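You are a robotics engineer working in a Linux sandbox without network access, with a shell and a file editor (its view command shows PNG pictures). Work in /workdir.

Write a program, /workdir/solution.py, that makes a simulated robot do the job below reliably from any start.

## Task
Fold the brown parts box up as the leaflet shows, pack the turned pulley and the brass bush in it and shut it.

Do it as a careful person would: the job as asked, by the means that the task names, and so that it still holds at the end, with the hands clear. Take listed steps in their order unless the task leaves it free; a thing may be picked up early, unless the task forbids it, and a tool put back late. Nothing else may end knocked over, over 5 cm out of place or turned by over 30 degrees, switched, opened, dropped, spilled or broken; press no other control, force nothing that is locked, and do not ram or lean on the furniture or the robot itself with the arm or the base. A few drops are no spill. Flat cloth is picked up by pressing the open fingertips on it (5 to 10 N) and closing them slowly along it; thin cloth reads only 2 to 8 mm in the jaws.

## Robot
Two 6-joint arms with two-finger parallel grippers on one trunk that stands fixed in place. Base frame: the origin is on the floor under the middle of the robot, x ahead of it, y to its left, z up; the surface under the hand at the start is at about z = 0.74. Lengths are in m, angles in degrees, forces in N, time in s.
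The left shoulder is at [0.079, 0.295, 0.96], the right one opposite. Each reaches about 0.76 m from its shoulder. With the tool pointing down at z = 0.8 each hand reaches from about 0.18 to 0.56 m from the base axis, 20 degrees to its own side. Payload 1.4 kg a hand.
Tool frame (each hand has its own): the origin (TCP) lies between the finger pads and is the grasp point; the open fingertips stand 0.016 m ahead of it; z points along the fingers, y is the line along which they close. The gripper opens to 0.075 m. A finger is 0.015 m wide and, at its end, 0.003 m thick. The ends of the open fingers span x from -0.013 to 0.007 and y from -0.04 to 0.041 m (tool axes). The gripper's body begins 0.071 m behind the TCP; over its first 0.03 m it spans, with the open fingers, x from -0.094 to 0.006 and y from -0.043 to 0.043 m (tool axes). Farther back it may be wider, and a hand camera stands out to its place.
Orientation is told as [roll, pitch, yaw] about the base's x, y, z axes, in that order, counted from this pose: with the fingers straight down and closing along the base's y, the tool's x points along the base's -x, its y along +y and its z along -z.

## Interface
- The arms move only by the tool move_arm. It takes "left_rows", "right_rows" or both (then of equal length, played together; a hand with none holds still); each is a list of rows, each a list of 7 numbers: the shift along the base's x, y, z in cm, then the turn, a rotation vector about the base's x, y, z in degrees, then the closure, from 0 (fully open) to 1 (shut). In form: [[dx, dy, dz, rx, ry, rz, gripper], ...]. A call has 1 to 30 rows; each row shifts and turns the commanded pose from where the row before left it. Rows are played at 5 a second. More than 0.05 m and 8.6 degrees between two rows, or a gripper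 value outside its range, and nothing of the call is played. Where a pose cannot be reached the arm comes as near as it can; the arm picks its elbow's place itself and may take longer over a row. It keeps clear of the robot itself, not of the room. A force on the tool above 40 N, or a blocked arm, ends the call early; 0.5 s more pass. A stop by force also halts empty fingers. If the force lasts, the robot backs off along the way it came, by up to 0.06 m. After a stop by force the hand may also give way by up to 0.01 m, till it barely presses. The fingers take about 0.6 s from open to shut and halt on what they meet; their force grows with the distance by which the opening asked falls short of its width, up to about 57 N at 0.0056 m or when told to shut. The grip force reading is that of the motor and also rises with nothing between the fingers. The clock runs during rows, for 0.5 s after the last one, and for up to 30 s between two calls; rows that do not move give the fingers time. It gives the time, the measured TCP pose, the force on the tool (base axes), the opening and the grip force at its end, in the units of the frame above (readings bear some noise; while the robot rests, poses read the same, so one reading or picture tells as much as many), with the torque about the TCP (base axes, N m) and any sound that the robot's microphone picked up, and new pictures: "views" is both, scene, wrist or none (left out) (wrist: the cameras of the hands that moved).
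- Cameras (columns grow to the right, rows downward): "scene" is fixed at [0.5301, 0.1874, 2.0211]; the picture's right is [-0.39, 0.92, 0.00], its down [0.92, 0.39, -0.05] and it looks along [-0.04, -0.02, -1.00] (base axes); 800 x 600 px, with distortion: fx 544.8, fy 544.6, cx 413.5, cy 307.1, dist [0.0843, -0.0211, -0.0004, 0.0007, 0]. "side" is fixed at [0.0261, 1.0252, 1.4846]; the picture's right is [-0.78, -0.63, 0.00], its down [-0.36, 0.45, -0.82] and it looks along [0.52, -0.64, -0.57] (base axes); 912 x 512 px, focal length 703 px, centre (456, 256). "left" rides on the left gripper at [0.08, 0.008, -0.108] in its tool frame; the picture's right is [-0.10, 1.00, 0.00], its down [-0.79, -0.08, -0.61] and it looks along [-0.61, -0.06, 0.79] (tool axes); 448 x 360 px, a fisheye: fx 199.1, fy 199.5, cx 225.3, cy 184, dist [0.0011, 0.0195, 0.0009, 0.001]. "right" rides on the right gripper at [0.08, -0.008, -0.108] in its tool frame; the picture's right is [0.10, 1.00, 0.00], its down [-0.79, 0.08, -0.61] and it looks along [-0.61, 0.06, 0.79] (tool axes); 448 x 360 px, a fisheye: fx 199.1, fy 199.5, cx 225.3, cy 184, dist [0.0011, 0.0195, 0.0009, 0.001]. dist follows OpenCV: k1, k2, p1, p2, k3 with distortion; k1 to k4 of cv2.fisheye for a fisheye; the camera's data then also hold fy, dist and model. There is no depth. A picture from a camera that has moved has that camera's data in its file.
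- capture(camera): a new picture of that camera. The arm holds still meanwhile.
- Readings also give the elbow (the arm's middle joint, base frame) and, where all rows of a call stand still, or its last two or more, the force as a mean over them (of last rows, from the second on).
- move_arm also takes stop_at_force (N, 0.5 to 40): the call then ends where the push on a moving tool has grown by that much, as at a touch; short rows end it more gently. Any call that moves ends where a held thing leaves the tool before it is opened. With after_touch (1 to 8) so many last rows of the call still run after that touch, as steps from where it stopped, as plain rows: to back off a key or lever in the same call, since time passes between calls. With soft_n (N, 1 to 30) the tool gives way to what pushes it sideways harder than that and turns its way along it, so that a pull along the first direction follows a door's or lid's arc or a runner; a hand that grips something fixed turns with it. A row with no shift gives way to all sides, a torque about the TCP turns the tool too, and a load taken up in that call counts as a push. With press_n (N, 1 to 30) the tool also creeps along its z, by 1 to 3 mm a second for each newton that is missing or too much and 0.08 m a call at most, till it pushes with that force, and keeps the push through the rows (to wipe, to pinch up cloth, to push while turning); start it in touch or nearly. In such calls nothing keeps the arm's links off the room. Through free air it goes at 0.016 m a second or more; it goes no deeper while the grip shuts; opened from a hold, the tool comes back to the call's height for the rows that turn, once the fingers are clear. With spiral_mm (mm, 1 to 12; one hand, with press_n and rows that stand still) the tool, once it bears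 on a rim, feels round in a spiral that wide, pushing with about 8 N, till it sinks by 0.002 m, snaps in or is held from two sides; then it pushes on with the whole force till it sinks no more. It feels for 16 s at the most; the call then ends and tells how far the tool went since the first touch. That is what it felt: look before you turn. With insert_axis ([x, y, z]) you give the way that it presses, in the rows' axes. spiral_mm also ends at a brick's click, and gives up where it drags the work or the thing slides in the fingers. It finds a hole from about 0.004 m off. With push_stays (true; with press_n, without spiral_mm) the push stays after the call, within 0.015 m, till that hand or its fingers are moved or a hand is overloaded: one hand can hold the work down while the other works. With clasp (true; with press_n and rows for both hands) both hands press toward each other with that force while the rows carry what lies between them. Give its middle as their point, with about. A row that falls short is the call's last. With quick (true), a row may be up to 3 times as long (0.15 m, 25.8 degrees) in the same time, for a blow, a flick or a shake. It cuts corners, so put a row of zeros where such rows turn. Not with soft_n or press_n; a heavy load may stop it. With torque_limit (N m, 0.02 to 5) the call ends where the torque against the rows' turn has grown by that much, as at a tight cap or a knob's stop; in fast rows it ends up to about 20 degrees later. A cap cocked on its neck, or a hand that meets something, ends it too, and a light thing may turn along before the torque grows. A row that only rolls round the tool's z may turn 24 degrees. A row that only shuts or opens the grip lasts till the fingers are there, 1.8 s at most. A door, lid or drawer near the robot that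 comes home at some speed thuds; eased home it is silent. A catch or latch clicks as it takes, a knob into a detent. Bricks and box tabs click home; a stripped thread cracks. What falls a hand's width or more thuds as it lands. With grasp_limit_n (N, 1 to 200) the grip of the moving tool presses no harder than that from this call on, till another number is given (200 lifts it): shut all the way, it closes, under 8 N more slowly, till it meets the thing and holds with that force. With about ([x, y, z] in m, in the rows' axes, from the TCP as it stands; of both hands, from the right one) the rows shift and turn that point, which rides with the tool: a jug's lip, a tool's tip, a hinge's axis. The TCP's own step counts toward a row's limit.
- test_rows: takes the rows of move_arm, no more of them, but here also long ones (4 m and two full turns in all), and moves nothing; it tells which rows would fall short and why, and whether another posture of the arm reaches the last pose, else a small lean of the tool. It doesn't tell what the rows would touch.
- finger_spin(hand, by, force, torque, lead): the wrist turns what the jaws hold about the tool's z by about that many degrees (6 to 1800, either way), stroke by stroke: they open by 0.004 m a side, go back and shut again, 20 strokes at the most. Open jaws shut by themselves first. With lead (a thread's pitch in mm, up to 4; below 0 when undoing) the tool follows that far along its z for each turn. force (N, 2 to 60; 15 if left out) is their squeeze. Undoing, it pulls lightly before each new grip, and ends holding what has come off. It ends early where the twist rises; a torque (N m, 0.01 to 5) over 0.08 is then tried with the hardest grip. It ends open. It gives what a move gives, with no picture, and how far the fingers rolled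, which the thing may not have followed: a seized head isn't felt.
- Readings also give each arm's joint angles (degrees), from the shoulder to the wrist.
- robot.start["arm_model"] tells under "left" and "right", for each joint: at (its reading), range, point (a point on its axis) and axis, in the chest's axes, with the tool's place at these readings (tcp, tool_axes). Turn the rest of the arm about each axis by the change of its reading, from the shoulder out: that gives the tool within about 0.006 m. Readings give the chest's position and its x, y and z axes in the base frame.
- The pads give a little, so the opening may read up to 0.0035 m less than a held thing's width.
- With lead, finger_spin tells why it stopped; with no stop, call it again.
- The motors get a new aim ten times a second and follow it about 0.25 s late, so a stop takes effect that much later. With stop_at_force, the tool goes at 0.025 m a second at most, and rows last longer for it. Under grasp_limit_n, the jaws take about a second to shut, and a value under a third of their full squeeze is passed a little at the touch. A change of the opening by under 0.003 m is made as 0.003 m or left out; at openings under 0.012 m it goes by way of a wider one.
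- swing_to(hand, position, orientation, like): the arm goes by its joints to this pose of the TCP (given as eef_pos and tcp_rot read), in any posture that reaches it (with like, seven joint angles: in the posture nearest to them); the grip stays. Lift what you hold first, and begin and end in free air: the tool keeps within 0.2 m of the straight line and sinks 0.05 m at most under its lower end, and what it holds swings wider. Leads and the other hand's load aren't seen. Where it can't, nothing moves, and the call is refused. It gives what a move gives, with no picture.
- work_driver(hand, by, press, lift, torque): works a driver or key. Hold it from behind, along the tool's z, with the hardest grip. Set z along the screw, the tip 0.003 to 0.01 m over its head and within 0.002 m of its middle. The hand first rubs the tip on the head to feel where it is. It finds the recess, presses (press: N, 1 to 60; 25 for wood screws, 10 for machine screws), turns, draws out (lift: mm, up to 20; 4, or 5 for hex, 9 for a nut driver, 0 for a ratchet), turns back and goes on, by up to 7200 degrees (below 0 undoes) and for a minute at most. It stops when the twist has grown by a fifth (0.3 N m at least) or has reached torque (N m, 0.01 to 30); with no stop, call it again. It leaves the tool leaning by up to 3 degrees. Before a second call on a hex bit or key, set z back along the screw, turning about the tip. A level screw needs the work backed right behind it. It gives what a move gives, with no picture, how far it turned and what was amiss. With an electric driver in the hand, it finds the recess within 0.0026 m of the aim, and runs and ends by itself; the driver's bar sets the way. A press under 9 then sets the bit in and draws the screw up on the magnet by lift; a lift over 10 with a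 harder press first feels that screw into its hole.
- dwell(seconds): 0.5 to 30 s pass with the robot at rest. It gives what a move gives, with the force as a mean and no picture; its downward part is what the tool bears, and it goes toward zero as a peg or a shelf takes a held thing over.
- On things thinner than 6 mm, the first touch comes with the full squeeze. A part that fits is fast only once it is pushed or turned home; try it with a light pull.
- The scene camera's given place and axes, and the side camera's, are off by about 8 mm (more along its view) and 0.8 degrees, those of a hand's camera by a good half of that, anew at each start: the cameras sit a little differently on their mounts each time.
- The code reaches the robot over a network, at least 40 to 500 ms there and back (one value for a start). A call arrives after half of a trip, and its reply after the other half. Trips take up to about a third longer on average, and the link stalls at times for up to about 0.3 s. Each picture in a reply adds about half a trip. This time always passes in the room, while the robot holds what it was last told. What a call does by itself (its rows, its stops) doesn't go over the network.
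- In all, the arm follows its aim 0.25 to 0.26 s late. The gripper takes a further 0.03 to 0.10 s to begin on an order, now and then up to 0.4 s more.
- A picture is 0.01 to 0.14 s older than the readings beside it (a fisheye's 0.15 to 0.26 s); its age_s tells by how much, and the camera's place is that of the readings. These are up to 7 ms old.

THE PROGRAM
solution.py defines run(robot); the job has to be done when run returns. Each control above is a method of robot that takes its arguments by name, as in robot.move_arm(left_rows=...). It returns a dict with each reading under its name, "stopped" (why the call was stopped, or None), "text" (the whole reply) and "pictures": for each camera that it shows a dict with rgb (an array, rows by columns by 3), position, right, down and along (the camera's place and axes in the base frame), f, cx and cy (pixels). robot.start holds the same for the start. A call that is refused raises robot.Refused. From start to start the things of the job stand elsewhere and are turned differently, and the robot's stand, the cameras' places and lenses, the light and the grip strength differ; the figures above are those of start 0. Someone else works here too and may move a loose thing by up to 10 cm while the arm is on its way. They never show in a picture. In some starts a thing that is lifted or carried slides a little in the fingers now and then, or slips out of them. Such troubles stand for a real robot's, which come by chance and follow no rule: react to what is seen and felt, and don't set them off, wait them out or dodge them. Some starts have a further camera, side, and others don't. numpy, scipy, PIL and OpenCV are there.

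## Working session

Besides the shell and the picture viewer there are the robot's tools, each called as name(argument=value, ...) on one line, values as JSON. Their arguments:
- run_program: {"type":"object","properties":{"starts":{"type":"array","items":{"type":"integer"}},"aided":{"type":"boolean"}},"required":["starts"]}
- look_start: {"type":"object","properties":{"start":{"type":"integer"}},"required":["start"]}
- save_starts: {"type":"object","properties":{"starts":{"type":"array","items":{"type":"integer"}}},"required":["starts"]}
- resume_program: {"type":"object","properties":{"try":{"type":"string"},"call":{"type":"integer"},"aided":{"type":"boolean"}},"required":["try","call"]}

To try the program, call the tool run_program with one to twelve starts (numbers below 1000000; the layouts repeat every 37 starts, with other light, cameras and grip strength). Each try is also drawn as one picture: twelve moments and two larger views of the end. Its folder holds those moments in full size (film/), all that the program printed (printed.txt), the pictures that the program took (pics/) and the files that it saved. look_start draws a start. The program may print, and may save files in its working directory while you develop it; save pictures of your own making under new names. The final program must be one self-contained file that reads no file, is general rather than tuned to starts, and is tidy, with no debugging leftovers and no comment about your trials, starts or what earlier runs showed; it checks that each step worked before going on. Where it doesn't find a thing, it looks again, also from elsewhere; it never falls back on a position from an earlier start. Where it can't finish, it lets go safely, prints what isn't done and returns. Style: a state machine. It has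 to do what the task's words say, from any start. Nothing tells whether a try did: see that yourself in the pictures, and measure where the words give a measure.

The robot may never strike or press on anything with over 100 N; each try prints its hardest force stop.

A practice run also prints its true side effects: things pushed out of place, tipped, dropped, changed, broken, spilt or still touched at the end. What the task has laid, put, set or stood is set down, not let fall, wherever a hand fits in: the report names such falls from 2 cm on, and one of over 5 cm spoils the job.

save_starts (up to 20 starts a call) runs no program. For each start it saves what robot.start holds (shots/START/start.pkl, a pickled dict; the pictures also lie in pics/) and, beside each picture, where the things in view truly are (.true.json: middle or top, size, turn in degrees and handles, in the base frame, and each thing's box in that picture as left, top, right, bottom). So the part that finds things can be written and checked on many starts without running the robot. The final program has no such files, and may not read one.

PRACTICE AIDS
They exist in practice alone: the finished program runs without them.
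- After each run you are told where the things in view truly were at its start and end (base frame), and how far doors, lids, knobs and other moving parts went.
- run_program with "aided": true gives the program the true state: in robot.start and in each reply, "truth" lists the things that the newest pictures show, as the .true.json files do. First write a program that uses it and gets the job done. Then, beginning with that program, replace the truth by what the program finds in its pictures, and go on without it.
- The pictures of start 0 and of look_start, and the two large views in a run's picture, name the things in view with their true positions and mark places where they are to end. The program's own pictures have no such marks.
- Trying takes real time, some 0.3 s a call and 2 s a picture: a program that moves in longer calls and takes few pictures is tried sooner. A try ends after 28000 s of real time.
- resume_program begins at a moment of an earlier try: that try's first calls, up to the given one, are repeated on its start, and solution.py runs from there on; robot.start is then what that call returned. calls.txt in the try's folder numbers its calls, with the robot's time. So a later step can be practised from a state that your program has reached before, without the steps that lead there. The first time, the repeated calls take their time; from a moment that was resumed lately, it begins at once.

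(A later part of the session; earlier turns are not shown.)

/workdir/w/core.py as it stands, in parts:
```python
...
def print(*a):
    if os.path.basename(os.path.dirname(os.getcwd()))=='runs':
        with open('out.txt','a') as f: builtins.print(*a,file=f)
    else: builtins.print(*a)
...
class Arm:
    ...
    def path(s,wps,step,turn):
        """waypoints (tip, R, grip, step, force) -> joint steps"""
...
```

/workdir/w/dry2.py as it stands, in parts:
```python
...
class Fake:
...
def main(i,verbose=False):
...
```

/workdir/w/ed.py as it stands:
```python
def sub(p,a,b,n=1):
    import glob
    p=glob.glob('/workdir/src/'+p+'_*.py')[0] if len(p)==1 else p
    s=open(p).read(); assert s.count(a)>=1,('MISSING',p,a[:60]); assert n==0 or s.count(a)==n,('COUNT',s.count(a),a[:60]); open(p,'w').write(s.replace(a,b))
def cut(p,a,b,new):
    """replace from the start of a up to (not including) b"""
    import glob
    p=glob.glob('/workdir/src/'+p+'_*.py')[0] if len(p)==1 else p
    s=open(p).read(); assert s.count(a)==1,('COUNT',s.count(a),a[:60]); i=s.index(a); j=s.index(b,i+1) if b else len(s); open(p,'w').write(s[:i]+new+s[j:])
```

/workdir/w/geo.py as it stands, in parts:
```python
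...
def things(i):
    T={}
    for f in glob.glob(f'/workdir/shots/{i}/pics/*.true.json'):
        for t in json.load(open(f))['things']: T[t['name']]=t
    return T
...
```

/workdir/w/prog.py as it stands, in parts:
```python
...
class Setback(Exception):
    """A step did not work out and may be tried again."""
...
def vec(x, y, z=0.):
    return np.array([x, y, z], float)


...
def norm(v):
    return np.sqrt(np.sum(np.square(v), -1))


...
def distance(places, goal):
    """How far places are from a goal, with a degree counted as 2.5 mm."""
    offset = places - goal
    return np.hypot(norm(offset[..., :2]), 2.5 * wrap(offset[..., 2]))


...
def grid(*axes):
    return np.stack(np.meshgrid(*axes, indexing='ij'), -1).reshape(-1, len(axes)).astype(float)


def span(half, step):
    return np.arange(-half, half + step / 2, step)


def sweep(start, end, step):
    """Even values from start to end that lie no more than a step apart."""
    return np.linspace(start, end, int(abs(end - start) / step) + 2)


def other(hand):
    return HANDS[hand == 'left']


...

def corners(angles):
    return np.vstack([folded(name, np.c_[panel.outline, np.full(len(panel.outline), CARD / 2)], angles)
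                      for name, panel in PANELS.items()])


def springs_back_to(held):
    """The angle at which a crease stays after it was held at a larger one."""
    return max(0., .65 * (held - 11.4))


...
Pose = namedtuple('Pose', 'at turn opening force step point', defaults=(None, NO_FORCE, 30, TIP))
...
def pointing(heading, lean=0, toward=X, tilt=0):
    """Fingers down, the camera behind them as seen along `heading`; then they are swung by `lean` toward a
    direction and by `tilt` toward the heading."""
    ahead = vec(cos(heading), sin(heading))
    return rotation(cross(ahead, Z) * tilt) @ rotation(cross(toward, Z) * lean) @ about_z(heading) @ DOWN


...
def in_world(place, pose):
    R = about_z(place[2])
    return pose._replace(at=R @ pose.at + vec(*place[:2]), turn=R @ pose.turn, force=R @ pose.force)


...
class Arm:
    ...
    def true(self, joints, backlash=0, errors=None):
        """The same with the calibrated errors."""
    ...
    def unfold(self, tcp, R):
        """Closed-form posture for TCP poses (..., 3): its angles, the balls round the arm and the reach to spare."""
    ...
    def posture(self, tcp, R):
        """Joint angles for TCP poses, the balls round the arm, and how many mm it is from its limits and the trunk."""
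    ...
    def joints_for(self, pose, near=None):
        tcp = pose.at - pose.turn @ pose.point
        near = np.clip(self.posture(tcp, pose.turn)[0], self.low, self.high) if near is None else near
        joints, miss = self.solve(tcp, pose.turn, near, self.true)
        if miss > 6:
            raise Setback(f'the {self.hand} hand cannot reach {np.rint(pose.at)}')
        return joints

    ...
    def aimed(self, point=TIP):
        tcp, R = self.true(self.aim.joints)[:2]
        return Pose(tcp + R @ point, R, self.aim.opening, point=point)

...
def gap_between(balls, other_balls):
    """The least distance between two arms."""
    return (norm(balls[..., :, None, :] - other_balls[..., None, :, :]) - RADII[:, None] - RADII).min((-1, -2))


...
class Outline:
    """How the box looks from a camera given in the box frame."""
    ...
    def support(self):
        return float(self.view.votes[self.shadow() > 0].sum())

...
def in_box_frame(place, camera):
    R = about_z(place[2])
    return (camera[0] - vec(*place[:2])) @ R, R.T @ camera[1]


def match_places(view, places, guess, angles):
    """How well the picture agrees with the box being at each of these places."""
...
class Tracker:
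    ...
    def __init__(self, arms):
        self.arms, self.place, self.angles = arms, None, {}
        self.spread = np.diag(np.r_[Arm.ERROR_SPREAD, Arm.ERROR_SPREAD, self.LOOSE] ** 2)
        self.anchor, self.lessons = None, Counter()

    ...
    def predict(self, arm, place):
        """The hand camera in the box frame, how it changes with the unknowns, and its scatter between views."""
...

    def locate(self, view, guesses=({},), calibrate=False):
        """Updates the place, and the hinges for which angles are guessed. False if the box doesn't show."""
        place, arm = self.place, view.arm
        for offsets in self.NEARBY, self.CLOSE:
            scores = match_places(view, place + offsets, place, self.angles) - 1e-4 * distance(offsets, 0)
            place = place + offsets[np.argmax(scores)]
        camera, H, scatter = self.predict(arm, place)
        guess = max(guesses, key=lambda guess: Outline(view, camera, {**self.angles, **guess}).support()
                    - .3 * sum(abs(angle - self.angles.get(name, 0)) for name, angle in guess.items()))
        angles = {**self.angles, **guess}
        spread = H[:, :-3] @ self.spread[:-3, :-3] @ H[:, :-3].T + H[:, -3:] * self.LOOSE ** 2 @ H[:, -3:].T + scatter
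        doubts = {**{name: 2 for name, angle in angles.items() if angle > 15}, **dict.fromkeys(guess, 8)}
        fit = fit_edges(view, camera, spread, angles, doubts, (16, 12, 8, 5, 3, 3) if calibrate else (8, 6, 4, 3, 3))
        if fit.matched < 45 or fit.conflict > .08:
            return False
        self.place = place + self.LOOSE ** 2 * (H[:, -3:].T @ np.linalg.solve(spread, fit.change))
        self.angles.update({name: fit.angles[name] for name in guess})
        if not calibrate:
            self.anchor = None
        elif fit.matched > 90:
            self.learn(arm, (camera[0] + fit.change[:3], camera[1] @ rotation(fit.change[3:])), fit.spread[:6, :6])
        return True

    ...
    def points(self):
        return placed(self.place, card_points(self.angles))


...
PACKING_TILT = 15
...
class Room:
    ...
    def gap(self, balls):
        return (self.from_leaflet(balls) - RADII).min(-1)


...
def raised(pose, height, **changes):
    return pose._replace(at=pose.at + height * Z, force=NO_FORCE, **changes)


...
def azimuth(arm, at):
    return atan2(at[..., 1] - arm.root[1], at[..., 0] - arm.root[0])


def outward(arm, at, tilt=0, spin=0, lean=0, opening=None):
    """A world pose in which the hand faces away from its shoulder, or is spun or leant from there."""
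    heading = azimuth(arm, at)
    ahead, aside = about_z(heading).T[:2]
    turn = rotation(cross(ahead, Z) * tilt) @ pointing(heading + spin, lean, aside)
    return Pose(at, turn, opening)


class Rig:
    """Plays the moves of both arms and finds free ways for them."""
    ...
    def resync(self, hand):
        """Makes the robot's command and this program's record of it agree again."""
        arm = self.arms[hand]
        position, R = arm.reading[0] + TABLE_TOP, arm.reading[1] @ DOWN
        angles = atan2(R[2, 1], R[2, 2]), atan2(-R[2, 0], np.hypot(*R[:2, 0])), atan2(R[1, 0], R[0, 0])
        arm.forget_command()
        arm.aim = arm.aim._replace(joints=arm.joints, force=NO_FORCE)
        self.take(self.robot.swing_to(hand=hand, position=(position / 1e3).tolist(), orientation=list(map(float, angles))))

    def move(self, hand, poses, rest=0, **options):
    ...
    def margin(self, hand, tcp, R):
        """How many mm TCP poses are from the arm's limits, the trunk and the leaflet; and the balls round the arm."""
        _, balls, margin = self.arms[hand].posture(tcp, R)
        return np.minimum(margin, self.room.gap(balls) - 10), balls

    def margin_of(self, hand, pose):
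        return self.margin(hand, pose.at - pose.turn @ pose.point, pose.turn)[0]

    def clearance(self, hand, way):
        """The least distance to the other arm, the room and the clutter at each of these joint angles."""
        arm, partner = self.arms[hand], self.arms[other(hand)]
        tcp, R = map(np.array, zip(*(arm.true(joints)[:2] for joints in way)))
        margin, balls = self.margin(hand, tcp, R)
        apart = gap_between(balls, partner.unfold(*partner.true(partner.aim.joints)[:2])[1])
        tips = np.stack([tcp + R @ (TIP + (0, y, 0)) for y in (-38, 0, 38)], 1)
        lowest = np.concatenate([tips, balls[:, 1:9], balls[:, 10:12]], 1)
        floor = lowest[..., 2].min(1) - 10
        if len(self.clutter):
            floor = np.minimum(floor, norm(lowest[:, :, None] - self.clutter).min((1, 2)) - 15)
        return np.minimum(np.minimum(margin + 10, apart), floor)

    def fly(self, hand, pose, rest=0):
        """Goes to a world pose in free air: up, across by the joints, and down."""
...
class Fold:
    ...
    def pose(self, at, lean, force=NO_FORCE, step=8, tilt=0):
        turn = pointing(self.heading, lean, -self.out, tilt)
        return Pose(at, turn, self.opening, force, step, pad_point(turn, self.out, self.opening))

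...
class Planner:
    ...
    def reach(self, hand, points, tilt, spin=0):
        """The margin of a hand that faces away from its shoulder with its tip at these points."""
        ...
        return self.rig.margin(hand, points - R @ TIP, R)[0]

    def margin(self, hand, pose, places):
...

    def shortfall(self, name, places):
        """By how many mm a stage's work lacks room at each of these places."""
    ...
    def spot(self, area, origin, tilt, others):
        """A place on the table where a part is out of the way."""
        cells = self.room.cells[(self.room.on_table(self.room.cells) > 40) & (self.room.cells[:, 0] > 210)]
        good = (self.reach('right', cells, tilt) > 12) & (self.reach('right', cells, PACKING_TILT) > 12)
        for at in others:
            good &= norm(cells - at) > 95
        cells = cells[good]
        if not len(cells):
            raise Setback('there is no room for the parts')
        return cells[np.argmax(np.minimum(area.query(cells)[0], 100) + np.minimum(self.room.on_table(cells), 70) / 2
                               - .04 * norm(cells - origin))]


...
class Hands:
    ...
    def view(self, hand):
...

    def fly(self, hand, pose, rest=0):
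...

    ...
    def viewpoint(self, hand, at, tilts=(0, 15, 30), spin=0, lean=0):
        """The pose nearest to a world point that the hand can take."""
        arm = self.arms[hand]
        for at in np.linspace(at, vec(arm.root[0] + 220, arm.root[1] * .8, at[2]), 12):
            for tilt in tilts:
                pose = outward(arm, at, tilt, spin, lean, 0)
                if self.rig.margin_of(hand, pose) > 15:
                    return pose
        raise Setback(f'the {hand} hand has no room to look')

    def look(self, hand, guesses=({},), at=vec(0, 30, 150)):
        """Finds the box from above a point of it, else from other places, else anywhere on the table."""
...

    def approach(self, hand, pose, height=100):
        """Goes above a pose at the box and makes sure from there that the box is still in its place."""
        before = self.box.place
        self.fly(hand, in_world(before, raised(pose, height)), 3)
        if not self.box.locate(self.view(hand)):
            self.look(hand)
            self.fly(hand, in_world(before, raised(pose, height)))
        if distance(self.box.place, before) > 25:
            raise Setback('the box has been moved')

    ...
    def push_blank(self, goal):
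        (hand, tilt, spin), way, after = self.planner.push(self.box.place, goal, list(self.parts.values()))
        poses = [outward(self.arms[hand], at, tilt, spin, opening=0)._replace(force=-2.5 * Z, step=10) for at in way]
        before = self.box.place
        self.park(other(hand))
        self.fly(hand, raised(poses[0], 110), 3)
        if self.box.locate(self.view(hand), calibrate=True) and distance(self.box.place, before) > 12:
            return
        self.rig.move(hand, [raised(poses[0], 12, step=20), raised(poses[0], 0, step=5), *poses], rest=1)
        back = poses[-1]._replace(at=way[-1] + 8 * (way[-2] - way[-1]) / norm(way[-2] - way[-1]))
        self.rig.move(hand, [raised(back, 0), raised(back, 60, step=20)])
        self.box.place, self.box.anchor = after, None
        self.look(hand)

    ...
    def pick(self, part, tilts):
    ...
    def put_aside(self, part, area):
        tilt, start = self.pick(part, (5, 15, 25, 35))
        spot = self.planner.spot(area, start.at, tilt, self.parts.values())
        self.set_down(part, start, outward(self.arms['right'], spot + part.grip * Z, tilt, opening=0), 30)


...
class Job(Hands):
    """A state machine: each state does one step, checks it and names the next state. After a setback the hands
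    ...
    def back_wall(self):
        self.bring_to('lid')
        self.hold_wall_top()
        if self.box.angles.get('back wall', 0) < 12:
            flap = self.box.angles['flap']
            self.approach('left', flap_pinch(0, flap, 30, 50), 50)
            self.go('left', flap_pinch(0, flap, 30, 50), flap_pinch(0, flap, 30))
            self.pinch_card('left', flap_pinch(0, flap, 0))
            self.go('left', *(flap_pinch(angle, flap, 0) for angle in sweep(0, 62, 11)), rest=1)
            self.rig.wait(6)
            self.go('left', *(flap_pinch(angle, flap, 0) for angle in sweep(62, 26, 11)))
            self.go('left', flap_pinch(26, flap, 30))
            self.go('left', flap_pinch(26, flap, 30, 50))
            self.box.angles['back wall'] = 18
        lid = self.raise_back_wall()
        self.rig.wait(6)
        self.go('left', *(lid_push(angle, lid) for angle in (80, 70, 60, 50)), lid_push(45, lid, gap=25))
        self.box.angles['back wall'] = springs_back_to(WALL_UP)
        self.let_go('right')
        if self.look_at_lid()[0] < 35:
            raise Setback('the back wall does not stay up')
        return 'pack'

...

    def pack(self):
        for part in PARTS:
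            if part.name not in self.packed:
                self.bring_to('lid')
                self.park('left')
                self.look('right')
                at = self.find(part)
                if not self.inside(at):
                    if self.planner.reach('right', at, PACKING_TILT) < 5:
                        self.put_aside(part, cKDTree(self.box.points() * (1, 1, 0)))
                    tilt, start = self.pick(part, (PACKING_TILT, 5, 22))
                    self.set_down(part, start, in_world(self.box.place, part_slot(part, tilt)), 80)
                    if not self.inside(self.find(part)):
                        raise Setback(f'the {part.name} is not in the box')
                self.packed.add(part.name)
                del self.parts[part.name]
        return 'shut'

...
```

```bash
cd /workdir
cp -r src /tmp/src_076; cat w/dry2.py; cat build; cat w/oo
```

```text
"""dry run of the program with an ideal fake robot and no vision"""
import sys,pickle,time,traceback; sys.path.insert(0,'/workdir/w')
import prog,geo,numpy as np
from prog import *
class Fake:
    class Refused(Exception): pass
    def __init__(s,i):
        s.start=pickle.load(open(f'/workdir/shots/{i}/start.pkl','rb')); s.t=0; s.n=0; s.pics=0; s.mingap=(999,''); s.job=None; s.openings={h:75 for h in HANDS}
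    def reply(s,**k):
        r=dict(s.start,stopped=None,text='heard: click, click',time=s.t); s.n+=1
        for h,a in s.job.arms.items():
            p,R=a.chain(a.aim.joints)[:2]; R=R@DOWN
            r[h+'_eef_pos']=(p+TABLE_TOP)/1e3; r[h+'_tcp_rot']=[atan2(R[2,1],R[2,2]),atan2(-R[2,0],np.hypot(*R[:2,0])),atan2(R[1,0],R[0,0])]
            j=np.zeros(7); j[a.JOINTS]=a.aim.joints; r[h+'_joint angles']=j
            o=a.aim.opening
            if o<2:
                o=2; tip=a.aimed().at
                for f in traceback.walk_stack(None):
                    if f[0].f_code.co_name in('pick','set_down'): o=f[0].f_locals['part'].width
            r[h+'_opening']=o/1e3
        g=gap_between(*(a.unfold(*a.true(a.aim.joints)[:2])[1] for a in s.job.arms.values()))
        if g<s.mingap[0]: s.mingap=(round(g),[f[0].f_code.co_name+':%d'%f[1] for f in traceback.walk_stack(None) if 'prog' in f[0].f_code.co_filename][3:6])
        return r
    def move_arm(s,left_rows=None,right_rows=None,**k):
        for rows in left_rows,right_rows:
            if rows is not None:
                rows=np.array(rows); assert 1<=len(rows)<=30 and norm(rows[:,:3]).max()<5 and norm(rows[:,3:6]).max()<8.6 and 0<=rows[:,6].min() and rows[:,6].max()<=1
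                n=len(rows)
        s.t+=n/5+.9; return s.reply()
    def dwell(s,seconds): s.t+=seconds; return s.reply()
    def capture(s,camera): s.t+=.6; s.pics+=1; return s.reply()
    def swing_to(s,**k): return s.reply()
def main(i,verbose=False):
    T=geo.things(i); b=T['brown parts box']; true=np.r_[np.array(b['centre'][:2])*1e3,b['yaw']]
    parts={k:np.array(T[n]['centre'])*(1e3,1e3,0) for k,n in (('pulley','turned pulley'),('bush','brass bush'))}
    r=Fake(i); job=r.job=Job(r); V=[View(r.start['pictures'][k]) for k in ('scene','left','right')]
    draw=job.room.draw; job.room.draw=lambda views,place: draw(V,true)
    job.view=lambda hand: (r.capture(hand),(lambda v:(setattr(v,'arm',job.arms[hand]),v)[1])(copy(V[1])))[1]
    job.box.search=lambda views:[true]
    def locate(view,guesses=({},),calibrate=False):
        job.box.lessons[view.arm.hand]+=1
        for n in guesses[0]: job.box.angles.setdefault(n,0)
        return True
    job.box.locate=locate
    job.spot_part=lambda view,part,*a,**k: parts[part.name]
    sd=job.set_down
    def set_down(part,start,end,*a): sd(part,start,end,*a); parts[part.name]=end.at*(1,1,0); info.append('set %s %s'%(part.name[0],np.rint(end.at[:2])))
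    job.set_down=set_down; info=[]; cnt=Counter()
    for n in 'push_blank','carry_box':
        def w(*a,f=getattr(job,n),n=n): cnt[n]+=1; f(*a); verbose and print(n,np.rint(job.box.place))
        setattr(job,n,w)
    en=job.enter
    def enter(state):
        if verbose: print(state,round(r.t),r.n,r.mingap); r.mingap=(999,'')
        try: return en(state)
        except Setback as e:
            info.append('SETBACK %s %s @%s'%(state,e,' '.join('%s:%d'%(f.name,f.lineno) for f in traceback.extract_tb(e.__traceback__) if 'prog' in f.filename))); return 'done'
    job.enter=enter; t=time.time()
    import io,contextlib
    with contextlib.redirect_stdout(sys.stdout if verbose else io.StringIO()): job.run()
    print(i,np.rint(true),dict(cnt),'t%d n%d p%d cpu%d'%(r.t,r.n,r.pics,time.time()-t),r.mingap,*info,flush=True)
    if verbose and job.planner: print({k:(np.rint(v),job.planner.shortfall(k,v[None])) for k,v in job.planner.places.items()})
    return job
if __name__=='__main__':
    ids=[int(a) for a in sys.argv[1:] if a!='v']
    for i in ids or range(37): main(i,'v' in sys.argv)
#!/bin/bash
# ./build        -> dev stub (w/dbg.py + w/cfg.py drive w/prog.py);  ./build final -> clean file
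cd /workdir; cat src/[a-y]_*.py > w/prog.py
if [ "$1" = final ]; then cp w/prog.py solution.py; else printf "import sys\nsys.path.insert(0, '/workdir/w')\ndef run(robot):\n    import dbg\n    dbg.run(robot)\n" > solution.py; fi
#!/bin/bash
# compact: joins TRUE lines to the line before, hides plain OK locates
cd /workdir; d=${D:-$(ls -d runs/* | tail -1)}; echo "== $d"
grep -vE "locate v[0-9]+ . OK L? m[0-9]+ c0.0[0-4] [^|]*$" $d/out.txt | sed -E 's/^ *([0-9]+) +[0-9.]+ +/\1 /; s/ +/ /g' | awk '/^[0-9]+ TRUE/{sub(/^[0-9]+ TRUE/,""); printf " >%s",$0; next}{printf "\n%s",$0}' | cut -c1-${W:-220} | tail -${1:-200}; echo; date +%H:%M
```

```bash
cd /workdir && cat > /tmp/e1.py <<'EOF'
import sys; sys.path.insert(0,'/workdir/w')
from ed import *
cut('d',"        place, arm = self.place, view.arm\n        for offsets","        spread = H[:, :-3]",'''        place, arm = self.place, view.arm
        guess = self.likeliest(view, place, guesses)
        for offsets in self.NEARBY, self.CLOSE:
            scores = match_places(view, place + offsets, place, {**self.angles, **guess})
            place = place + offsets[np.argmax(scores - 1e-4 * distance(offsets, 0))]
        camera, H, scatter = self.predict(arm, place)
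        guess = self.likeliest(view, place, guesses)
        angles = {**self.angles, **guess}
''')
sub('d',"    def locate(self, view,",'''    def likeliest(self, view, place, guesses):
        """The guess at the hinges whose outline covers the most card and the least table."""
        def score(guess):
            surprise = sum(abs(angle - self.angles.get(name, 0)) for name, angle in guess.items())
            return Outline(view, in_box_frame(place, view.camera), {**self.angles, **guess}).support() - .3 * surprise

        return max(guesses, key=score) if len(guesses) > 1 else guesses[0]

    def locate(self, view,''')
sub('d',"fit.conflict > .08","fit.conflict > self.foreign")
sub('d',"self.anchor, self.lessons = None, Counter()","self.anchor, self.lessons, self.foreign = None, Counter(), .08")
sub('j',"    def pack(self):\n","    def pack(self):\n        self.box.foreign = .2\n")
sub('h',"                if self.rig.margin_of(hand, pose) > 15:\n","                if self.rig.margin_of(hand, pose) > 15 and self.rig.apart(hand, pose) > 15:\n")
sub('e',"    def clearance(self, hand, way):",'''    def partner_balls(self, hand):
        partner = self.arms[other(hand)]
        return partner.unfold(*partner.true(partner.aim.joints)[:2])[1]

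    def apart(self, hand, pose):
        balls = self.margin(hand, pose.at - pose.turn @ pose.point, pose.turn)[1]
        return gap_between(balls, self.partner_balls(hand))

    def clearance(self, hand, way):''')
sub('e',"        arm, partner = self.arms[hand], self.arms[other(hand)]\n        tcp, R = map(np.array, zip(*(arm.true(","        tcp, R = map(np.array, zip(*(self.arms[hand].true(")
sub('e',"        apart = gap_between(balls, partner.unfold(*partner.true(partner.aim.joints)[:2])[1])\n","        apart = gap_between(balls, self.partner_balls(hand))\n")
sub('g',"(self.reach('right', cells, PACKING_TILT) > 12)","(self.reach('right', cells, PACKING_TILT) > 25)")
cut('a',"def corners(angles):","def springs_back_to","")
EOF
python3 /tmp/e1.py && ./build && (python3 w/dry2.py $(seq 0 2 36) > /tmp/d1 2>&1 & python3 w/dry2.py $(seq 1 2 35) > /tmp/d2 2>&1; wait; sort -n /tmp/d1 /tmp/d2 | sed -E "s/'//g; s/ +/ /g; s/_blank|_box//g; s/set . [^]]*\]//g" | cut -c1-230)
```

```text
0 [430. 181. -91.] {push: 1, carry: 4} t966 n396 p73 cpu12 (9, [front_wall:1731, enter:1608, run:1597])   SETBACK back_wall the left hand cannot reach [355. 62. 179.] @enter:1608 back_wall:1836 go:1298 move:868 steps:394 joints_fo
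1 [ 419. 79. -121.] {push: 1, carry: 3} t951 n386 p71 cpu12 (9, [front_wall:1731, enter:1608, run:1597])   SETBACK back_wall the left hand cannot reach [355. 62. 179.] @enter:1608 back_wall:1836 go:1298 move:868 steps:394 joints_f
2 [345. 261. 23.] {push: 4, carry: 3} t1015 n410 p77 cpu13 (9, [front_wall:1731, enter:1608, run:1597])   SETBACK back_wall the left hand cannot reach [355. 62. 179.] @enter:1608 back_wall:1836 go:1298 move:868 steps:394 joints_fo
3 [392. 66. -69.] {push: 1, carry: 3} t952 n385 p71 cpu12 (9, [front_wall:1731, enter:1608, run:1597])   SETBACK back_wall the left hand cannot reach [355. 62. 179.] @enter:1608 back_wall:1836 go:1298 move:868 steps:394 joints_for
4 [ 409. 167. -130.] {push: 2, carry: 3} t966 n392 p73 cpu13 (9, [front_wall:1731, enter:1608, run:1597])   SETBACK back_wall the left hand cannot reach [355. 62. 179.] @enter:1608 back_wall:1836 go:1298 move:868 steps:394 joints_
5 [ 424. 133. -138.] {push: 2} t531 n216 p49 cpu10 (24, [ears:1710, enter:1608, run:1597])   SETBACK ears the left hand finds no free way @enter:1608 ears:1710 turn_ear:1478 approach:1351 fly:1311 fly:918
6 [ 427. 20. -116.] {push: 2, carry: 3} t968 n392 p73 cpu13 (9, [front_wall:1731, enter:1608, run:1597])   SETBACK back_wall the left hand cannot reach [355. 62. 179.] @enter:1608 back_wall:1836 go:1298 move:868 steps:394 joints_f
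7 [ 441. 125. -125.] {push: 1, carry: 4} t972 n396 p73 cpu11 (9, [front_wall:1731, enter:1608, run:1597])   SETBACK back_wall the left hand cannot reach [355. 62. 179.] @enter:1608 back_wall:1836 go:1298 move:868 steps:394 joints_
8 [ 451. 142. -121.] {push: 1, carry: 4} t968 n396 p73 cpu12 (9, [front_wall:1731, enter:1608, run:1597])   SETBACK back_wall the left hand cannot reach [355. 62. 179.] @enter:1608 back_wall:1836 go:1298 move:868 steps:394 joints_
9 [ 305. 63. -118.] {} t90 n47 p16 cpu6 (72, [find:1503, pick:1533, put_aside:1569])  SETBACK clear the bush is out of reach @enter:1608 clear:1684 put_aside:1569 pick:1535 grip_for:1524
10 [ 341. 69. -101.] {push: 1, carry: 4} t968 n395 p73 cpu13 (9, [front_wall:1731, enter:1608, run:1597])   SETBACK back_wall the left hand cannot reach [355. 62. 179.] @enter:1608 back_wall:1836 go:1298 move:868 steps:394 joints_
11 [ 454. 127. -170.] {push: 2} t134 n71 p20 cpu8 (43, [find:1503, pick:1533, put_aside:1569])   SETBACK place the left hand cannot reach [527. 210. 110.] @enter:1608 place:1690 bring_to:1412 push:1380 fly:1311 fly:907 joints_for:
12 [ 457. 135. -114.] {push: 1, carry: 4} t971 n396 p73 cpu14 (9, [front_wall:1731, enter:1608, run:1597])   SETBACK back_wall the left hand cannot reach [355. 62. 179.] @enter:1608 back_wall:1836 go:1298 move:868 steps:394 joints
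13 [301. 71. -72.] {} t65 n32 p14 cpu5 (65, [calibrate:1669, enter:1608, run:1597]) SETBACK clear the pulley is out of reach @enter:1608 clear:1684 put_aside:1569 pick:1535 grip_for:1524
14 [275. 247. -31.] {} t30 n18 p8 cpu0 (168, [run:1597]) SETBACK calibrate the left hand has no room to look @enter:1608 calibrate:1669 study:1662 viewpoint:1330
15 [ 368. 219. -152.] {push: 3, carry: 3} t989 n401 p75 cpu14 (9, [front_wall:1731, enter:1608, run:1597])   SETBACK back_wall the left hand cannot reach [355. 62. 179.] @enter:1608 back_wall:1836 go:1298 move:868 steps:394 joints
16 [ 441. 134. -162.] {push: 3, carry: 3} t989 n401 p75 cpu12 (9, [front_wall:1731, enter:1608, run:1597])   SETBACK back_wall the left hand cannot reach [355. 62. 179.] @enter:1608 back_wall:1836 go:1298 move:868 steps:394 joints
17 [434. 60. -83.] {push: 1, carry: 3} t947 n385 p71 cpu12 (9, [front_wall:1731, enter:1608, run:1597])   SETBACK back_wall the left hand cannot reach [355. 62. 179.] @enter:1608 back_wall:1836 go:1298 move:868 steps:394 joints_fo
18 [ 385. 255. -164.] {push: 3, carry: 3} t992 n401 p75 cpu15 (9, [front_wall:1731, enter:1608, run:1597])   SETBACK back_wall the left hand cannot reach [355. 62. 179.] @enter:1608 back_wall:1836 go:1298 move:868 steps:394 joints
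19 [ 298. 168. -112.] {} t33 n18 p8 cpu0 (100, [run:1597]) SETBACK calibrate the left hand has no room to look @enter:1608 calibrate:1669 study:1662 viewpoint:1330
20 [438. 103. -78.] {push: 2, carry: 3} t975 n393 p73 cpu11 (9, [front_wall:1731, enter:1608, run:1597])   SETBACK back_wall the left hand cannot reach [355. 62. 179.] @enter:1608 back_wall:1836 go:1298 move:868 steps:394 joints_f
21 [ 474. 291. -133.] {push: 2, carry: 3} t969 n394 p73 cpu14 (9, [front_wall:1731, enter:1608, run:1597])   SETBACK back_wall the left hand cannot reach [355. 62. 179.] @enter:1608 back_wall:1836 go:1298 move:868 steps:394 joints
22 [510. 127. 21.] {push: 4, carry: 3} t1010 n409 p77 cpu12 (9, [front_wall:1731, enter:1608, run:1597])   SETBACK back_wall the left hand cannot reach [355. 62. 179.] @enter:1608 back_wall:1836 go:1298 move:868 steps:394 joints_f
23 [ 489. 135. -160.] {push: 2, carry: 4} t990 n405 p75 cpu11 (9, [front_wall:1731, enter:1608, run:1597])   SETBACK back_wall the left hand cannot reach [355. 62. 179.] @enter:1608 back_wall:1836 go:1298 move:868 steps:394 joints
24 [ 299. 181. -106.] {} t31 n18 p8 cpu0 (168, [run:1597]) SETBACK calibrate the left hand has no room to look @enter:1608 calibrate:1669 study:1662 viewpoint:1330
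25 [471. 198. -85.] {push: 2, carry: 3} t966 n393 p73 cpu13 (9, [front_wall:1731, enter:1608, run:1597])   SETBACK back_wall the left hand cannot reach [355. 62. 179.] @enter:1608 back_wall:1836 go:1298 move:868 steps:394 joints_f
26 [ 443. 202. -175.] {push: 3, carry: 3} t989 n401 p75 cpu11 (9, [front_wall:1731, enter:1608, run:1597])   SETBACK back_wall the left hand cannot reach [355. 62. 179.] @enter:1608 back_wall:1836 go:1298 move:868 steps:394 joints
27 [274. 163. -95.] {} t33 n18 p8 cpu0 (140, [run:1597]) SETBACK calibrate the left hand has no room to look @enter:1608 calibrate:1669 study:1662 viewpoint:1330
28 [474. 204. 49.] {push: 5, carry: 3} t1028 n417 p79 cpu15 (9, [front_wall:1731, enter:1608, run:1597])   SETBACK back_wall the left hand cannot reach [355. 62. 179.] @enter:1608 back_wall:1836 go:1298 move:868 steps:394 joints_f
29 [ 380. -40. -109.] {push: 2} t154 n78 p22 cpu7 (93, [run:1597])   SETBACK place the left hand finds no free way @enter:1608 place:1691 study:1662 fly:1311 fly:918
30 [464. 66. 56.] {} t90 n47 p16 cpu5 (91, [calibrate:1669, enter:1608, run:1597])  SETBACK clear the bush is out of reach @enter:1608 clear:1684 put_aside:1569 pick:1535 grip_for:1524
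31 [417. 142. 76.] {push: 5, carry: 4} t1046 n428 p81 cpu14 (9, [front_wall:1731, enter:1608, run:1597])   SETBACK back_wall the left hand cannot reach [355. 62. 179.] @enter:1608 back_wall:1836 go:1298 move:868 steps:394 joints_f
32 [ 348. 81. -154.] {push: 4} t183 n86 p24 cpu7 (60, [find:1503, pick:1533, put_aside:1569])   SETBACK place the left hand cannot reach [ 262. -132. 110.] @enter:1608 place:1690 bring_to:1412 push:1380 fly:1311 fly:907 joints_for
33 [ 395. 280. -104.] {push: 2, carry: 3} t971 n393 p73 cpu11 (9, [front_wall:1731, enter:1608, run:1597])   SETBACK back_wall the left hand cannot reach [355. 62. 179.] @enter:1608 back_wall:1836 go:1298 move:868 steps:394 joints
34 [468. 214. 114.] {push: 5, carry: 1} t650 n259 p57 cpu11 (24, [ears:1710, enter:1608, run:1597])   SETBACK front_wall the right hand cannot reach [472. -12. 98.] @enter:1608 front_wall:1726 bring_to:1412 carry:1398 go:1298 move
35 [384. 216. 42.] {} t62 n32 p14 cpu5 (21, [find:1503, pick:1533, put_aside:1569]) SETBACK clear the pulley is out of reach @enter:1608 clear:1684 put_aside:1569 pick:1535 grip_for:1524
36 [387. 68. 68.] {push: 5, carry: 4} t1047 n428 p81 cpu14 (9, [front_wall:1731, enter:1608, run:1597])   SETBACK back_wall the left hand cannot reach [355. 62. 179.] @enter:1608 back_wall:1836 go:1298 move:868 steps:394 joints_fo
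```

```bash
cd /workdir && cat > /tmp/t.py <<'EOF'
import sys; sys.path.insert(0,'/workdir/w')
from dry2 import *
r=Fake(9); job=Job(r)
for i in range(37):
    T=geo.things(i)
    for k,n in (('pulley','turned pulley'),('bush','brass bush')):
        at=np.array(T[n]['centre'])*(1e3,1e3,0)
        def best(hand,tilt):
            return max((min(job.rig.margin_of(hand,raised(Pose(at+4*Z,pointing(azimuth(job.arms[hand],at)+spin,tilt=tilt)),z)) for z in (0,60)),spin) for spin in (0,25,-25,50,-50,80,-80))
        b=[best('right',t) for t in (-10,5,15,25,35)]
        if b[1][0]<15: print(i,k,np.rint(at[:2]),'R',[(round(m),s) for m,s in b],'L',[(round(m),s) for m,s in [best('left',t) for t in (5,15)]])
EOF
python3 /tmp/t.py
```

```text
0 bush [573. -73.] R [(-53, 80), (-39, -80), (-9, 0), (36, 0), (81, 0)] L [(-110, 80), (-81, 0)]
9 bush [ 198. -162.] R [(-4, -50), (-27, -25), (-37, 50), (-36, 50), (-34, 50)] L [(-27, 80), (-40, -25)]
11 pulley [ 592. -205.] R [(-33, 80), (-18, -80), (11, 0), (56, 0), (101, 0)] L [(-208, 80), (-179, 0)]
13 pulley [ 217. -124.] R [(2, 0), (-21, 25), (-21, 50), (-19, 50), (-15, 80)] L [(-19, -25), (-18, -25)]
20 bush [ 555. -190.] R [(-6, 80), (14, 80), (44, 0), (89, 0), (134, 0)] L [(-172, 80), (-142, 0)]
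24 pulley [186. -29.] R [(-4, -50), (-27, -50), (-47, -50), (-50, 25), (-39, 80)] L [(-27, 80), (-47, 80)]
26 bush [ 540. -121.] R [(-6, 80), (9, 80), (38, 0), (84, 0), (129, 0)] L [(-114, 80), (-85, 0)]
30 bush [229. -40.] R [(8, 0), (-5, 0), (-11, 25), (-11, 50), (0, 80)] L [(-7, 0), (-8, -25)]
31 pulley [574. -65.] R [(-57, 80), (-43, 80), (-13, 0), (32, 0), (77, 0)] L [(-107, 80), (-77, 0)]
32 bush [ 244. -220.] R [(27, 25), (10, -80), (2, 50), (6, 80), (10, 80)] L [(-29, 80), (0, 0)]
34 pulley [583. -33.] R [(-79, 80), (-64, 80), (-35, 0), (10, 0), (55, 0)] L [(-96, 80), (-67, 0)]
35 pulley [222.  -9.] R [(-1, -25), (-13, 0), (-16, 25), (-17, 25), (-5, 80)] L [(-14, 0), (-15, -25)]
```

```bash
cd /workdir && cat > /tmp/t.py <<'EOF'
import sys; sys.path.insert(0,'/workdir/w')
from dry2 import *
r=Fake(9); job=Job(r)
for at in [(198,-162),(217,-124),(186,-29),(229,-40),(244,-220),(222,-9),(186,-150),(200,-250),(186,60),(200,100),(300,150),(400,150)]:
        at=vec(*at)
        def best(hand,tilt):
            return max((min(job.rig.margin_of(hand,raised(Pose(at+4*Z,pointing(azimuth(job.arms[hand],at)+spin,tilt=tilt)),z)) for z in (0,60)),spin) for spin in range(-135,136,15))
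        print(np.rint(at[:2]),'R',[(round(m),s) for m,s in [best('right',t) for t in (-28,-20,-10,5,15,25,35)]])
a=job.arms['right']; print(a.low,a.high)
EOF
python3 /tmp/t.py
```

```text
[ 198. -162.] R [(20, -15), (6, -15), (-4, -45), (-27, -15), (-38, 45), (-38, 45), (-32, 90)]
[ 217. -124.] R [(36, -15), (20, -90), (2, 0), (-17, -105), (-17, 45), (-16, 45), (-11, 90)]
[186. -29.] R [(13, -90), (6, -45), (-4, -45), (-27, -45), (-47, -30), (-38, 120), (-20, 105)]
[229. -40.] R [(47, -90), (31, -15), (12, -105), (-5, 0), (-8, 30), (-3, 105), (6, 90)]
[ 244. -220.] R [(61, -60), (43, 15), (27, -75), (7, 30), (6, 75), (8, 75), (11, 75)]
[222.  -9.] R [(40, -90), (22, -105), (5, -15), (-13, -120), (-13, 30), (-7, 105), (1, 90)]
[ 186. -150.] R [(13, -75), (6, -30), (-4, -45), (-27, -30), (-47, -15), (-47, 120), (-36, 105)]
[ 200. -250.] R [(21, -45), (8, 15), (-4, 15), (-27, 15), (-35, 75), (-33, 75), (-32, 75)]
[186.  60.] R [(13, -90), (6, -45), (-4, -60), (-27, -45), (-47, -45), (-34, 105), (-15, 105)]
[200. 100.] R [(21, -105), (8, -105), (-4, -60), (-27, -30), (-38, 15), (-20, 105), (-7, 105)]
[300. 150.] R [(40, -105), (38, -105), (33, -105), (19, 105), (40, 0), (66, 30), (67, 60)]
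[400. 150.] R [(17, -120), (14, -120), (2, 120), (-29, 120), (-12, 0), (33, 0), (78, 0)]
[-148.  -88.    2.  -88.    2. -118.] [173. 118. 175.  88. 178. 118.]
```

```bash
cd /workdir && cat > /tmp/e1.py <<'EOF'
import sys; sys.path.insert(0,'/workdir/w')
from ed import *
sub('h',"self.pick(part, (5, 15, 25, 35))","self.pick(part, (5, 15, -10, 25, -20, 35, -28))")
sub('j',"for angle in sweep(0, 62, 11))","for angle in sweep(0, 57, 11))")
sub('j',"for angle in sweep(62, 26, 11))","for angle in sweep(57, 26, 11))")
cut('h',"        arm = self.arms[hand]\n        for at in np.linspace(at,","        raise Setback(f'the {hand} hand has no room to look')",'''        arm = self.arms[hand]
        for near in sorted(at + grid(span(160, 32), span(224, 32), [0]), key=lambda near: norm(near - at)):
            for tilt in tilts:
                pose = outward(arm, near, tilt, spin, lean, 0)
                if self.rig.margin_of(hand, pose) > 15 and self.rig.apart(hand, pose) > 15:
                    return pose
''')
sub('h',"    def approach(self, hand, pose, height=100):",'''    def above(self, hand, pose, height):
        """A world pose raised by a height, or by less where the arm's reach ends."""
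        heights = np.linspace(height, .6 * height, 5)
        return raised(pose, max(heights, key=lambda z: min(self.rig.margin_of(hand, raised(pose, z)), 3)))

    def approach(self, hand, pose, height=100):''')
sub('h',"""        before = self.box.place
        self.fly(hand, in_world(before, raised(pose, height)), 3)
        if not self.box.locate(self.view(hand)):
            self.look(hand)
            self.fly(hand, in_world(before, raised(pose, height)))""","""        before = self.box.place
        pose = self.above(hand, in_world(before, pose), height)
        self.fly(hand, pose, 3)
        if not self.box.locate(self.view(hand)):
            self.look(hand)
            self.fly(hand, pose)""")
sub('h',"self.fly(hand, raised(poses[0], 110), 3)","self.fly(hand, self.above(hand, poses[0], 100), 3)")
sub('h',"[raised(back, 0), raised(back, 60, step=20)]","[raised(back, 0), self.above(hand, back, 50)]")
sub('/workdir/w/dry2.py',"""    print(i,np.rint(true),dict(cnt),'t%d n%d p%d cpu%d'%(r.t,r.n,r.pics,time.time()-t),r.mingap,*info,flush=True)""","""    bad=[x.replace('enter:','').replace('SETBACK ','') for x in info if 'SETBACK' in x]
    if verbose or bad or r.mingap[0]<0: print(i,np.rint(true),*cnt.values(),'t%d'%r.t,r.mingap if r.mingap[0]<0 else '',*(info if verbose else bad),flush=True)""")
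EOF
python3 /tmp/e1.py && ./build && cat > w/dryall <<'EOF'
#!/bin/bash
cd /workdir; (python3 w/dry2.py $(seq 0 2 36) > /tmp/d1 2>&1 & python3 w/dry2.py $(seq 1 2 35) > /tmp/d2 2>&1; wait; sort -n /tmp/d1 /tmp/d2 | sed -E "s/'//g; s/ +/ /g" | cut -c1-230 | head -${1:-14})
EOF
chmod +x w/dryall; w/dryall
```

```text
2 [345. 261. 23.] t56 calibrate the right hand finds no free way @1614 calibrate:1675 study_blank:1668 fly:1311 fly:918
5 [ 424. 133. -138.] 2 t532 ears the left hand finds no free way @1614 ears:1716 turn_ear:1484 approach:1357 fly:1311 fly:918
14 [275. 247. -31.] 13 4 t1278 pack the right hand finds no free way @1614 pack:1871 pick:1542 fly:1311 fly:918
18 [ 385. 255. -164.] t55 calibrate the right hand finds no free way @1614 calibrate:1675 study_blank:1668 fly:1311 fly:918
24 [ 299. 181. -106.] 3 3 t1004 back_wall the left hand finds no free way @1614 back_wall:1848 raise_back_wall:1829 fly:1311 fly:918
29 [ 380. -40. -109.] 2 t156 place the left hand finds no free way @1614 place:1697 study_blank:1668 fly:1311 fly:918
32 [ 348. 81. -154.] 14 t360 (-13, [bring_to:1418, place:1696, enter:1614]) place the box does not get to its place @1614 place:1696 bring_to:1419
33 [ 395. 280. -104.] t53 calibrate the right hand finds no free way @1614 calibrate:1675 study_blank:1668 fly:1311 fly:918
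34 [468. 214. 114.] 5 1 t653 front_wall the right hand cannot reach [472. -12. 98.] @1614 front_wall:1732 bring_to:1418 carry_box:1404 go:1298 move:868 steps:394 joints_for:360
```

```bash
cd /workdir && cat > w/dry3.py <<'EOF'
"""dry run with details on failing flights"""
import sys; sys.path.insert(0,'/workdir/w')
from dry2 import *
fly=Rig.fly
def f(s,hand,pose,rest=0):
    try: return fly(s,hand,pose,rest)
    except Setback as e:
        arm=s.arms[hand]; print(' FLY',hand,'from',np.rint(arm.aimed().at),np.rint(arm.aim.joints),'to',np.rint(pose.at),np.rint(arm.posture(pose.at-pose.turn@pose.point,pose.turn)[0]),'other',np.rint(s.arms[other(hand)].aimed().at))
        for p in arm.aimed(),pose:
            _,b,m=arm.posture(p.at-p.turn@p.point,p.turn); print('   limits %.0f leaflet %.0f apart %.0f'%(m,s.room.gap(b),s.apart(hand,p)),end='')
        print('  clearance',np.rint(s.clearance(hand,[arm.aim.joints,arm.joints_for(pose)])))
        raise
Rig.fly=f
for i in sys.argv[1:]:
    job=main(int(i)); 
    if job.planner: print('   ',{k:(list(map(int,v)),round(job.planner.shortfall(k,v[None])[0])) for k,v in job.planner.places.items()},'at',np.rint(job.box.place),{k:np.rint(v[:2]) for k,v in job.parts.items()})
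EOF
(python3 w/dry3.py 2 5 14 18 > /tmp/d1 2>&1 & python3 w/dry3.py 24 29 33 32 34 >/tmp/d2 2>&1; wait; cat /tmp/d1 /tmp/d2 | sed -E "s/'//g; s/ +/ /g; s/\. / /g; s/@.*//")
```

```text
2 [345 261 23.] t56 calibrate the right hand finds no free way 
5 [ 424 133 -138.] 2 t532 ears the left hand finds no free way 
 {sides: ([385, 0, -90], 0), ears: ([385, 0, -90], 0), front: ([360, -60, 0], 0), wings: ([285, -20, -100], 0), lid: ([355, -65, 10], 0)} at [383 0 -94.] {pulley: array([ 410., -381.]), bush: array([ 320., -420.])}
14 [275 247 -31.] 13 4 t1278 pack the right hand finds no free way 
 {sides: ([385, 0, -90], 0), ears: ([385, 0, -90], 0), front: ([380, -40, 10], 0), wings: ([285, 0, -90], 0), lid: ([355, -65, 0], 0)} at [355 -65 0.] {bush: array([290., 120.])}
18 [ 385 255 -164.] t55 calibrate the right hand finds no free way 
24 [ 299 181 -106.] 3 3 t1004 back_wall the left hand finds no free way 
 {sides: ([385, 0, -90], 0), ears: ([385, 0, -90], 0), front: ([360, -60, 0], 0), wings: ([285, 0, -90], 0), lid: ([355, -65, 0], 0)} at [355 -65 0.] {pulley: array([ 330., -371.]), bush: array([ 430., -371.])}
29 [ 380 -40 -109.] 2 t156 place the left hand finds no free way 
 {sides: ([365, -40, -70], 0), ears: ([385, -20, -90], 3), front: ([360, -80, 0], 0), wings: ([265, -60, -100], 0), lid: ([335, -145, -30], 8)} at [369 -42 -72.] {pulley: array([ 470., -421.]), bush: array([ 339., -441.])}
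33 [ 395 280 -104.] t53 calibrate the right hand finds no free way 
32 [ 348 81 -154.] 14 t360 (-13, [bring_to:1418, place:1696, enter:1614]) place the box does not get to its place 
 {sides: ([385, 0, -80], 0), ears: ([365, -60, -90], 13), front: ([340, -60, 0], 0), wings: ([245, -80, -100], 0), lid: ([355, -85, 10], 0)} at [383 7 -92.] {pulley: array([ 370., -441.]), bush: array([ 299., -511.])}
34 [468 214 114.] 5 1 t653 front_wall the right hand cannot reach [472 -12 98.] 
 {sides: ([385, 20, -90], 0), ears: ([385, 40, -90], 12), front: ([380, -20, 20], 0), wings: ([285, 0, -90], 0), lid: ([355, -65, 0], 0)} at [380 -14 362.] {pulley: array([ 580., -291.]), bush: array([ 530., -211.])}
```

```bash
cd /workdir && sed -i 's/^import sys; sys.path.insert(0,.\/workdir\/w.)$/&; import functools; print=functools.partial(print,file=sys.stderr)/' w/dry3.py && cat >> w/dry3.py <<'EOF'
    r=job.room; im=np.zeros(r.SHAPE+(3,),np.uint8); im[r.inside>0]=110; im[r.apart<1]=(255,255,255); im=cv2.resize(im,None,fx=3,fy=3,interpolation=0)
    px=lambda p:(int((p[1]+750)*.3),int((p[0]-100)*.3))
    for p in job.box.points(): cv2.circle(im,px(p),1,(40,120,200),-1)
    for p in job.parts.values(): cv2.circle(im,px(p),7,(0,255,255),-1)
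    sc=cv2.resize(cv2.imread(glob.glob(f'/workdir/shots/{i}/pics/*scene.png')[0]),(320,240))
    cv2.imwrite(f'/tmp/room{i}.png',np.hstack([cv2.putText(im,i,(5,20),0,.7,(0,255,0),2),sc]))
EOF
sed -i 's/^from dry2 import \*/&\nimport glob/' w/dry3.py
(python3 w/dry3.py 2 5 14 > /tmp/d1 2>&1 & python3 w/dry3.py 24 29 32 34 >/tmp/d2 2>&1; wait; cat /tmp/d1 /tmp/d2 | grep -A1 FLY | sed -E "s/'//g; s/ +/ /g; s/\. / /g; s/@.*//"); python3 -c "
import cv2,numpy as np
I=[cv2.imread(f'/tmp/room{i}.png') for i in (14,24,29,32,34,5)]
cv2.imwrite('/tmp/v.png',np.vstack([np.hstack(I[k:k+2]) for k in (0,2,4)]))"
```

```text
 FLY right from [305 239 70.] [56 58 62 29 70 62.] to [311 231 60.] [ 75 61 61 26 121 -11.] other [290 300 170.]
 limits 45 leaflet 302 apart 18 limits 34 leaflet 357 apart 28 clearance [18 25.]
--
 FLY left from [290 300 170.] [ 0 1 116 63 90 0.] to [484 100 112.] [21 59 42 78 88 38.] other [268 -47 3.]
 limits 69 leaflet 84 apart 221 limits 16 leaflet 41 apart 94 clearance [79 26.]
--
 FLY right from [290 120 217.] [61 25 78 46 90 -0.] to [290 120 68.] [61 47 74 44 90 -0.] other [290 300 170.]
 limits 77 leaflet 356 apart 81 limits 48 leaflet 331 apart 34 clearance [26 11.]
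--
 FLY left from [342 156 155.] [ 25 5 115 44 92 25.] to [355 213 76.] [ -4 28 114 41 52 -6.] other [ 355 -123 61.]
 limits 116 leaflet 146 apart 224 limits 94 leaflet 1 apart 329 clearance [41 1.]
--
 FLY left from [250 350 170.] [-15 -6 123 63 90 -0.] to [329 28 90.] [ 47 53 62 81 104 52.] other [ 290 -300 170.]
 limits 68 leaflet 41 apart 507 limits 16 leaflet 153 apart 119 clearance [41 26.]
```

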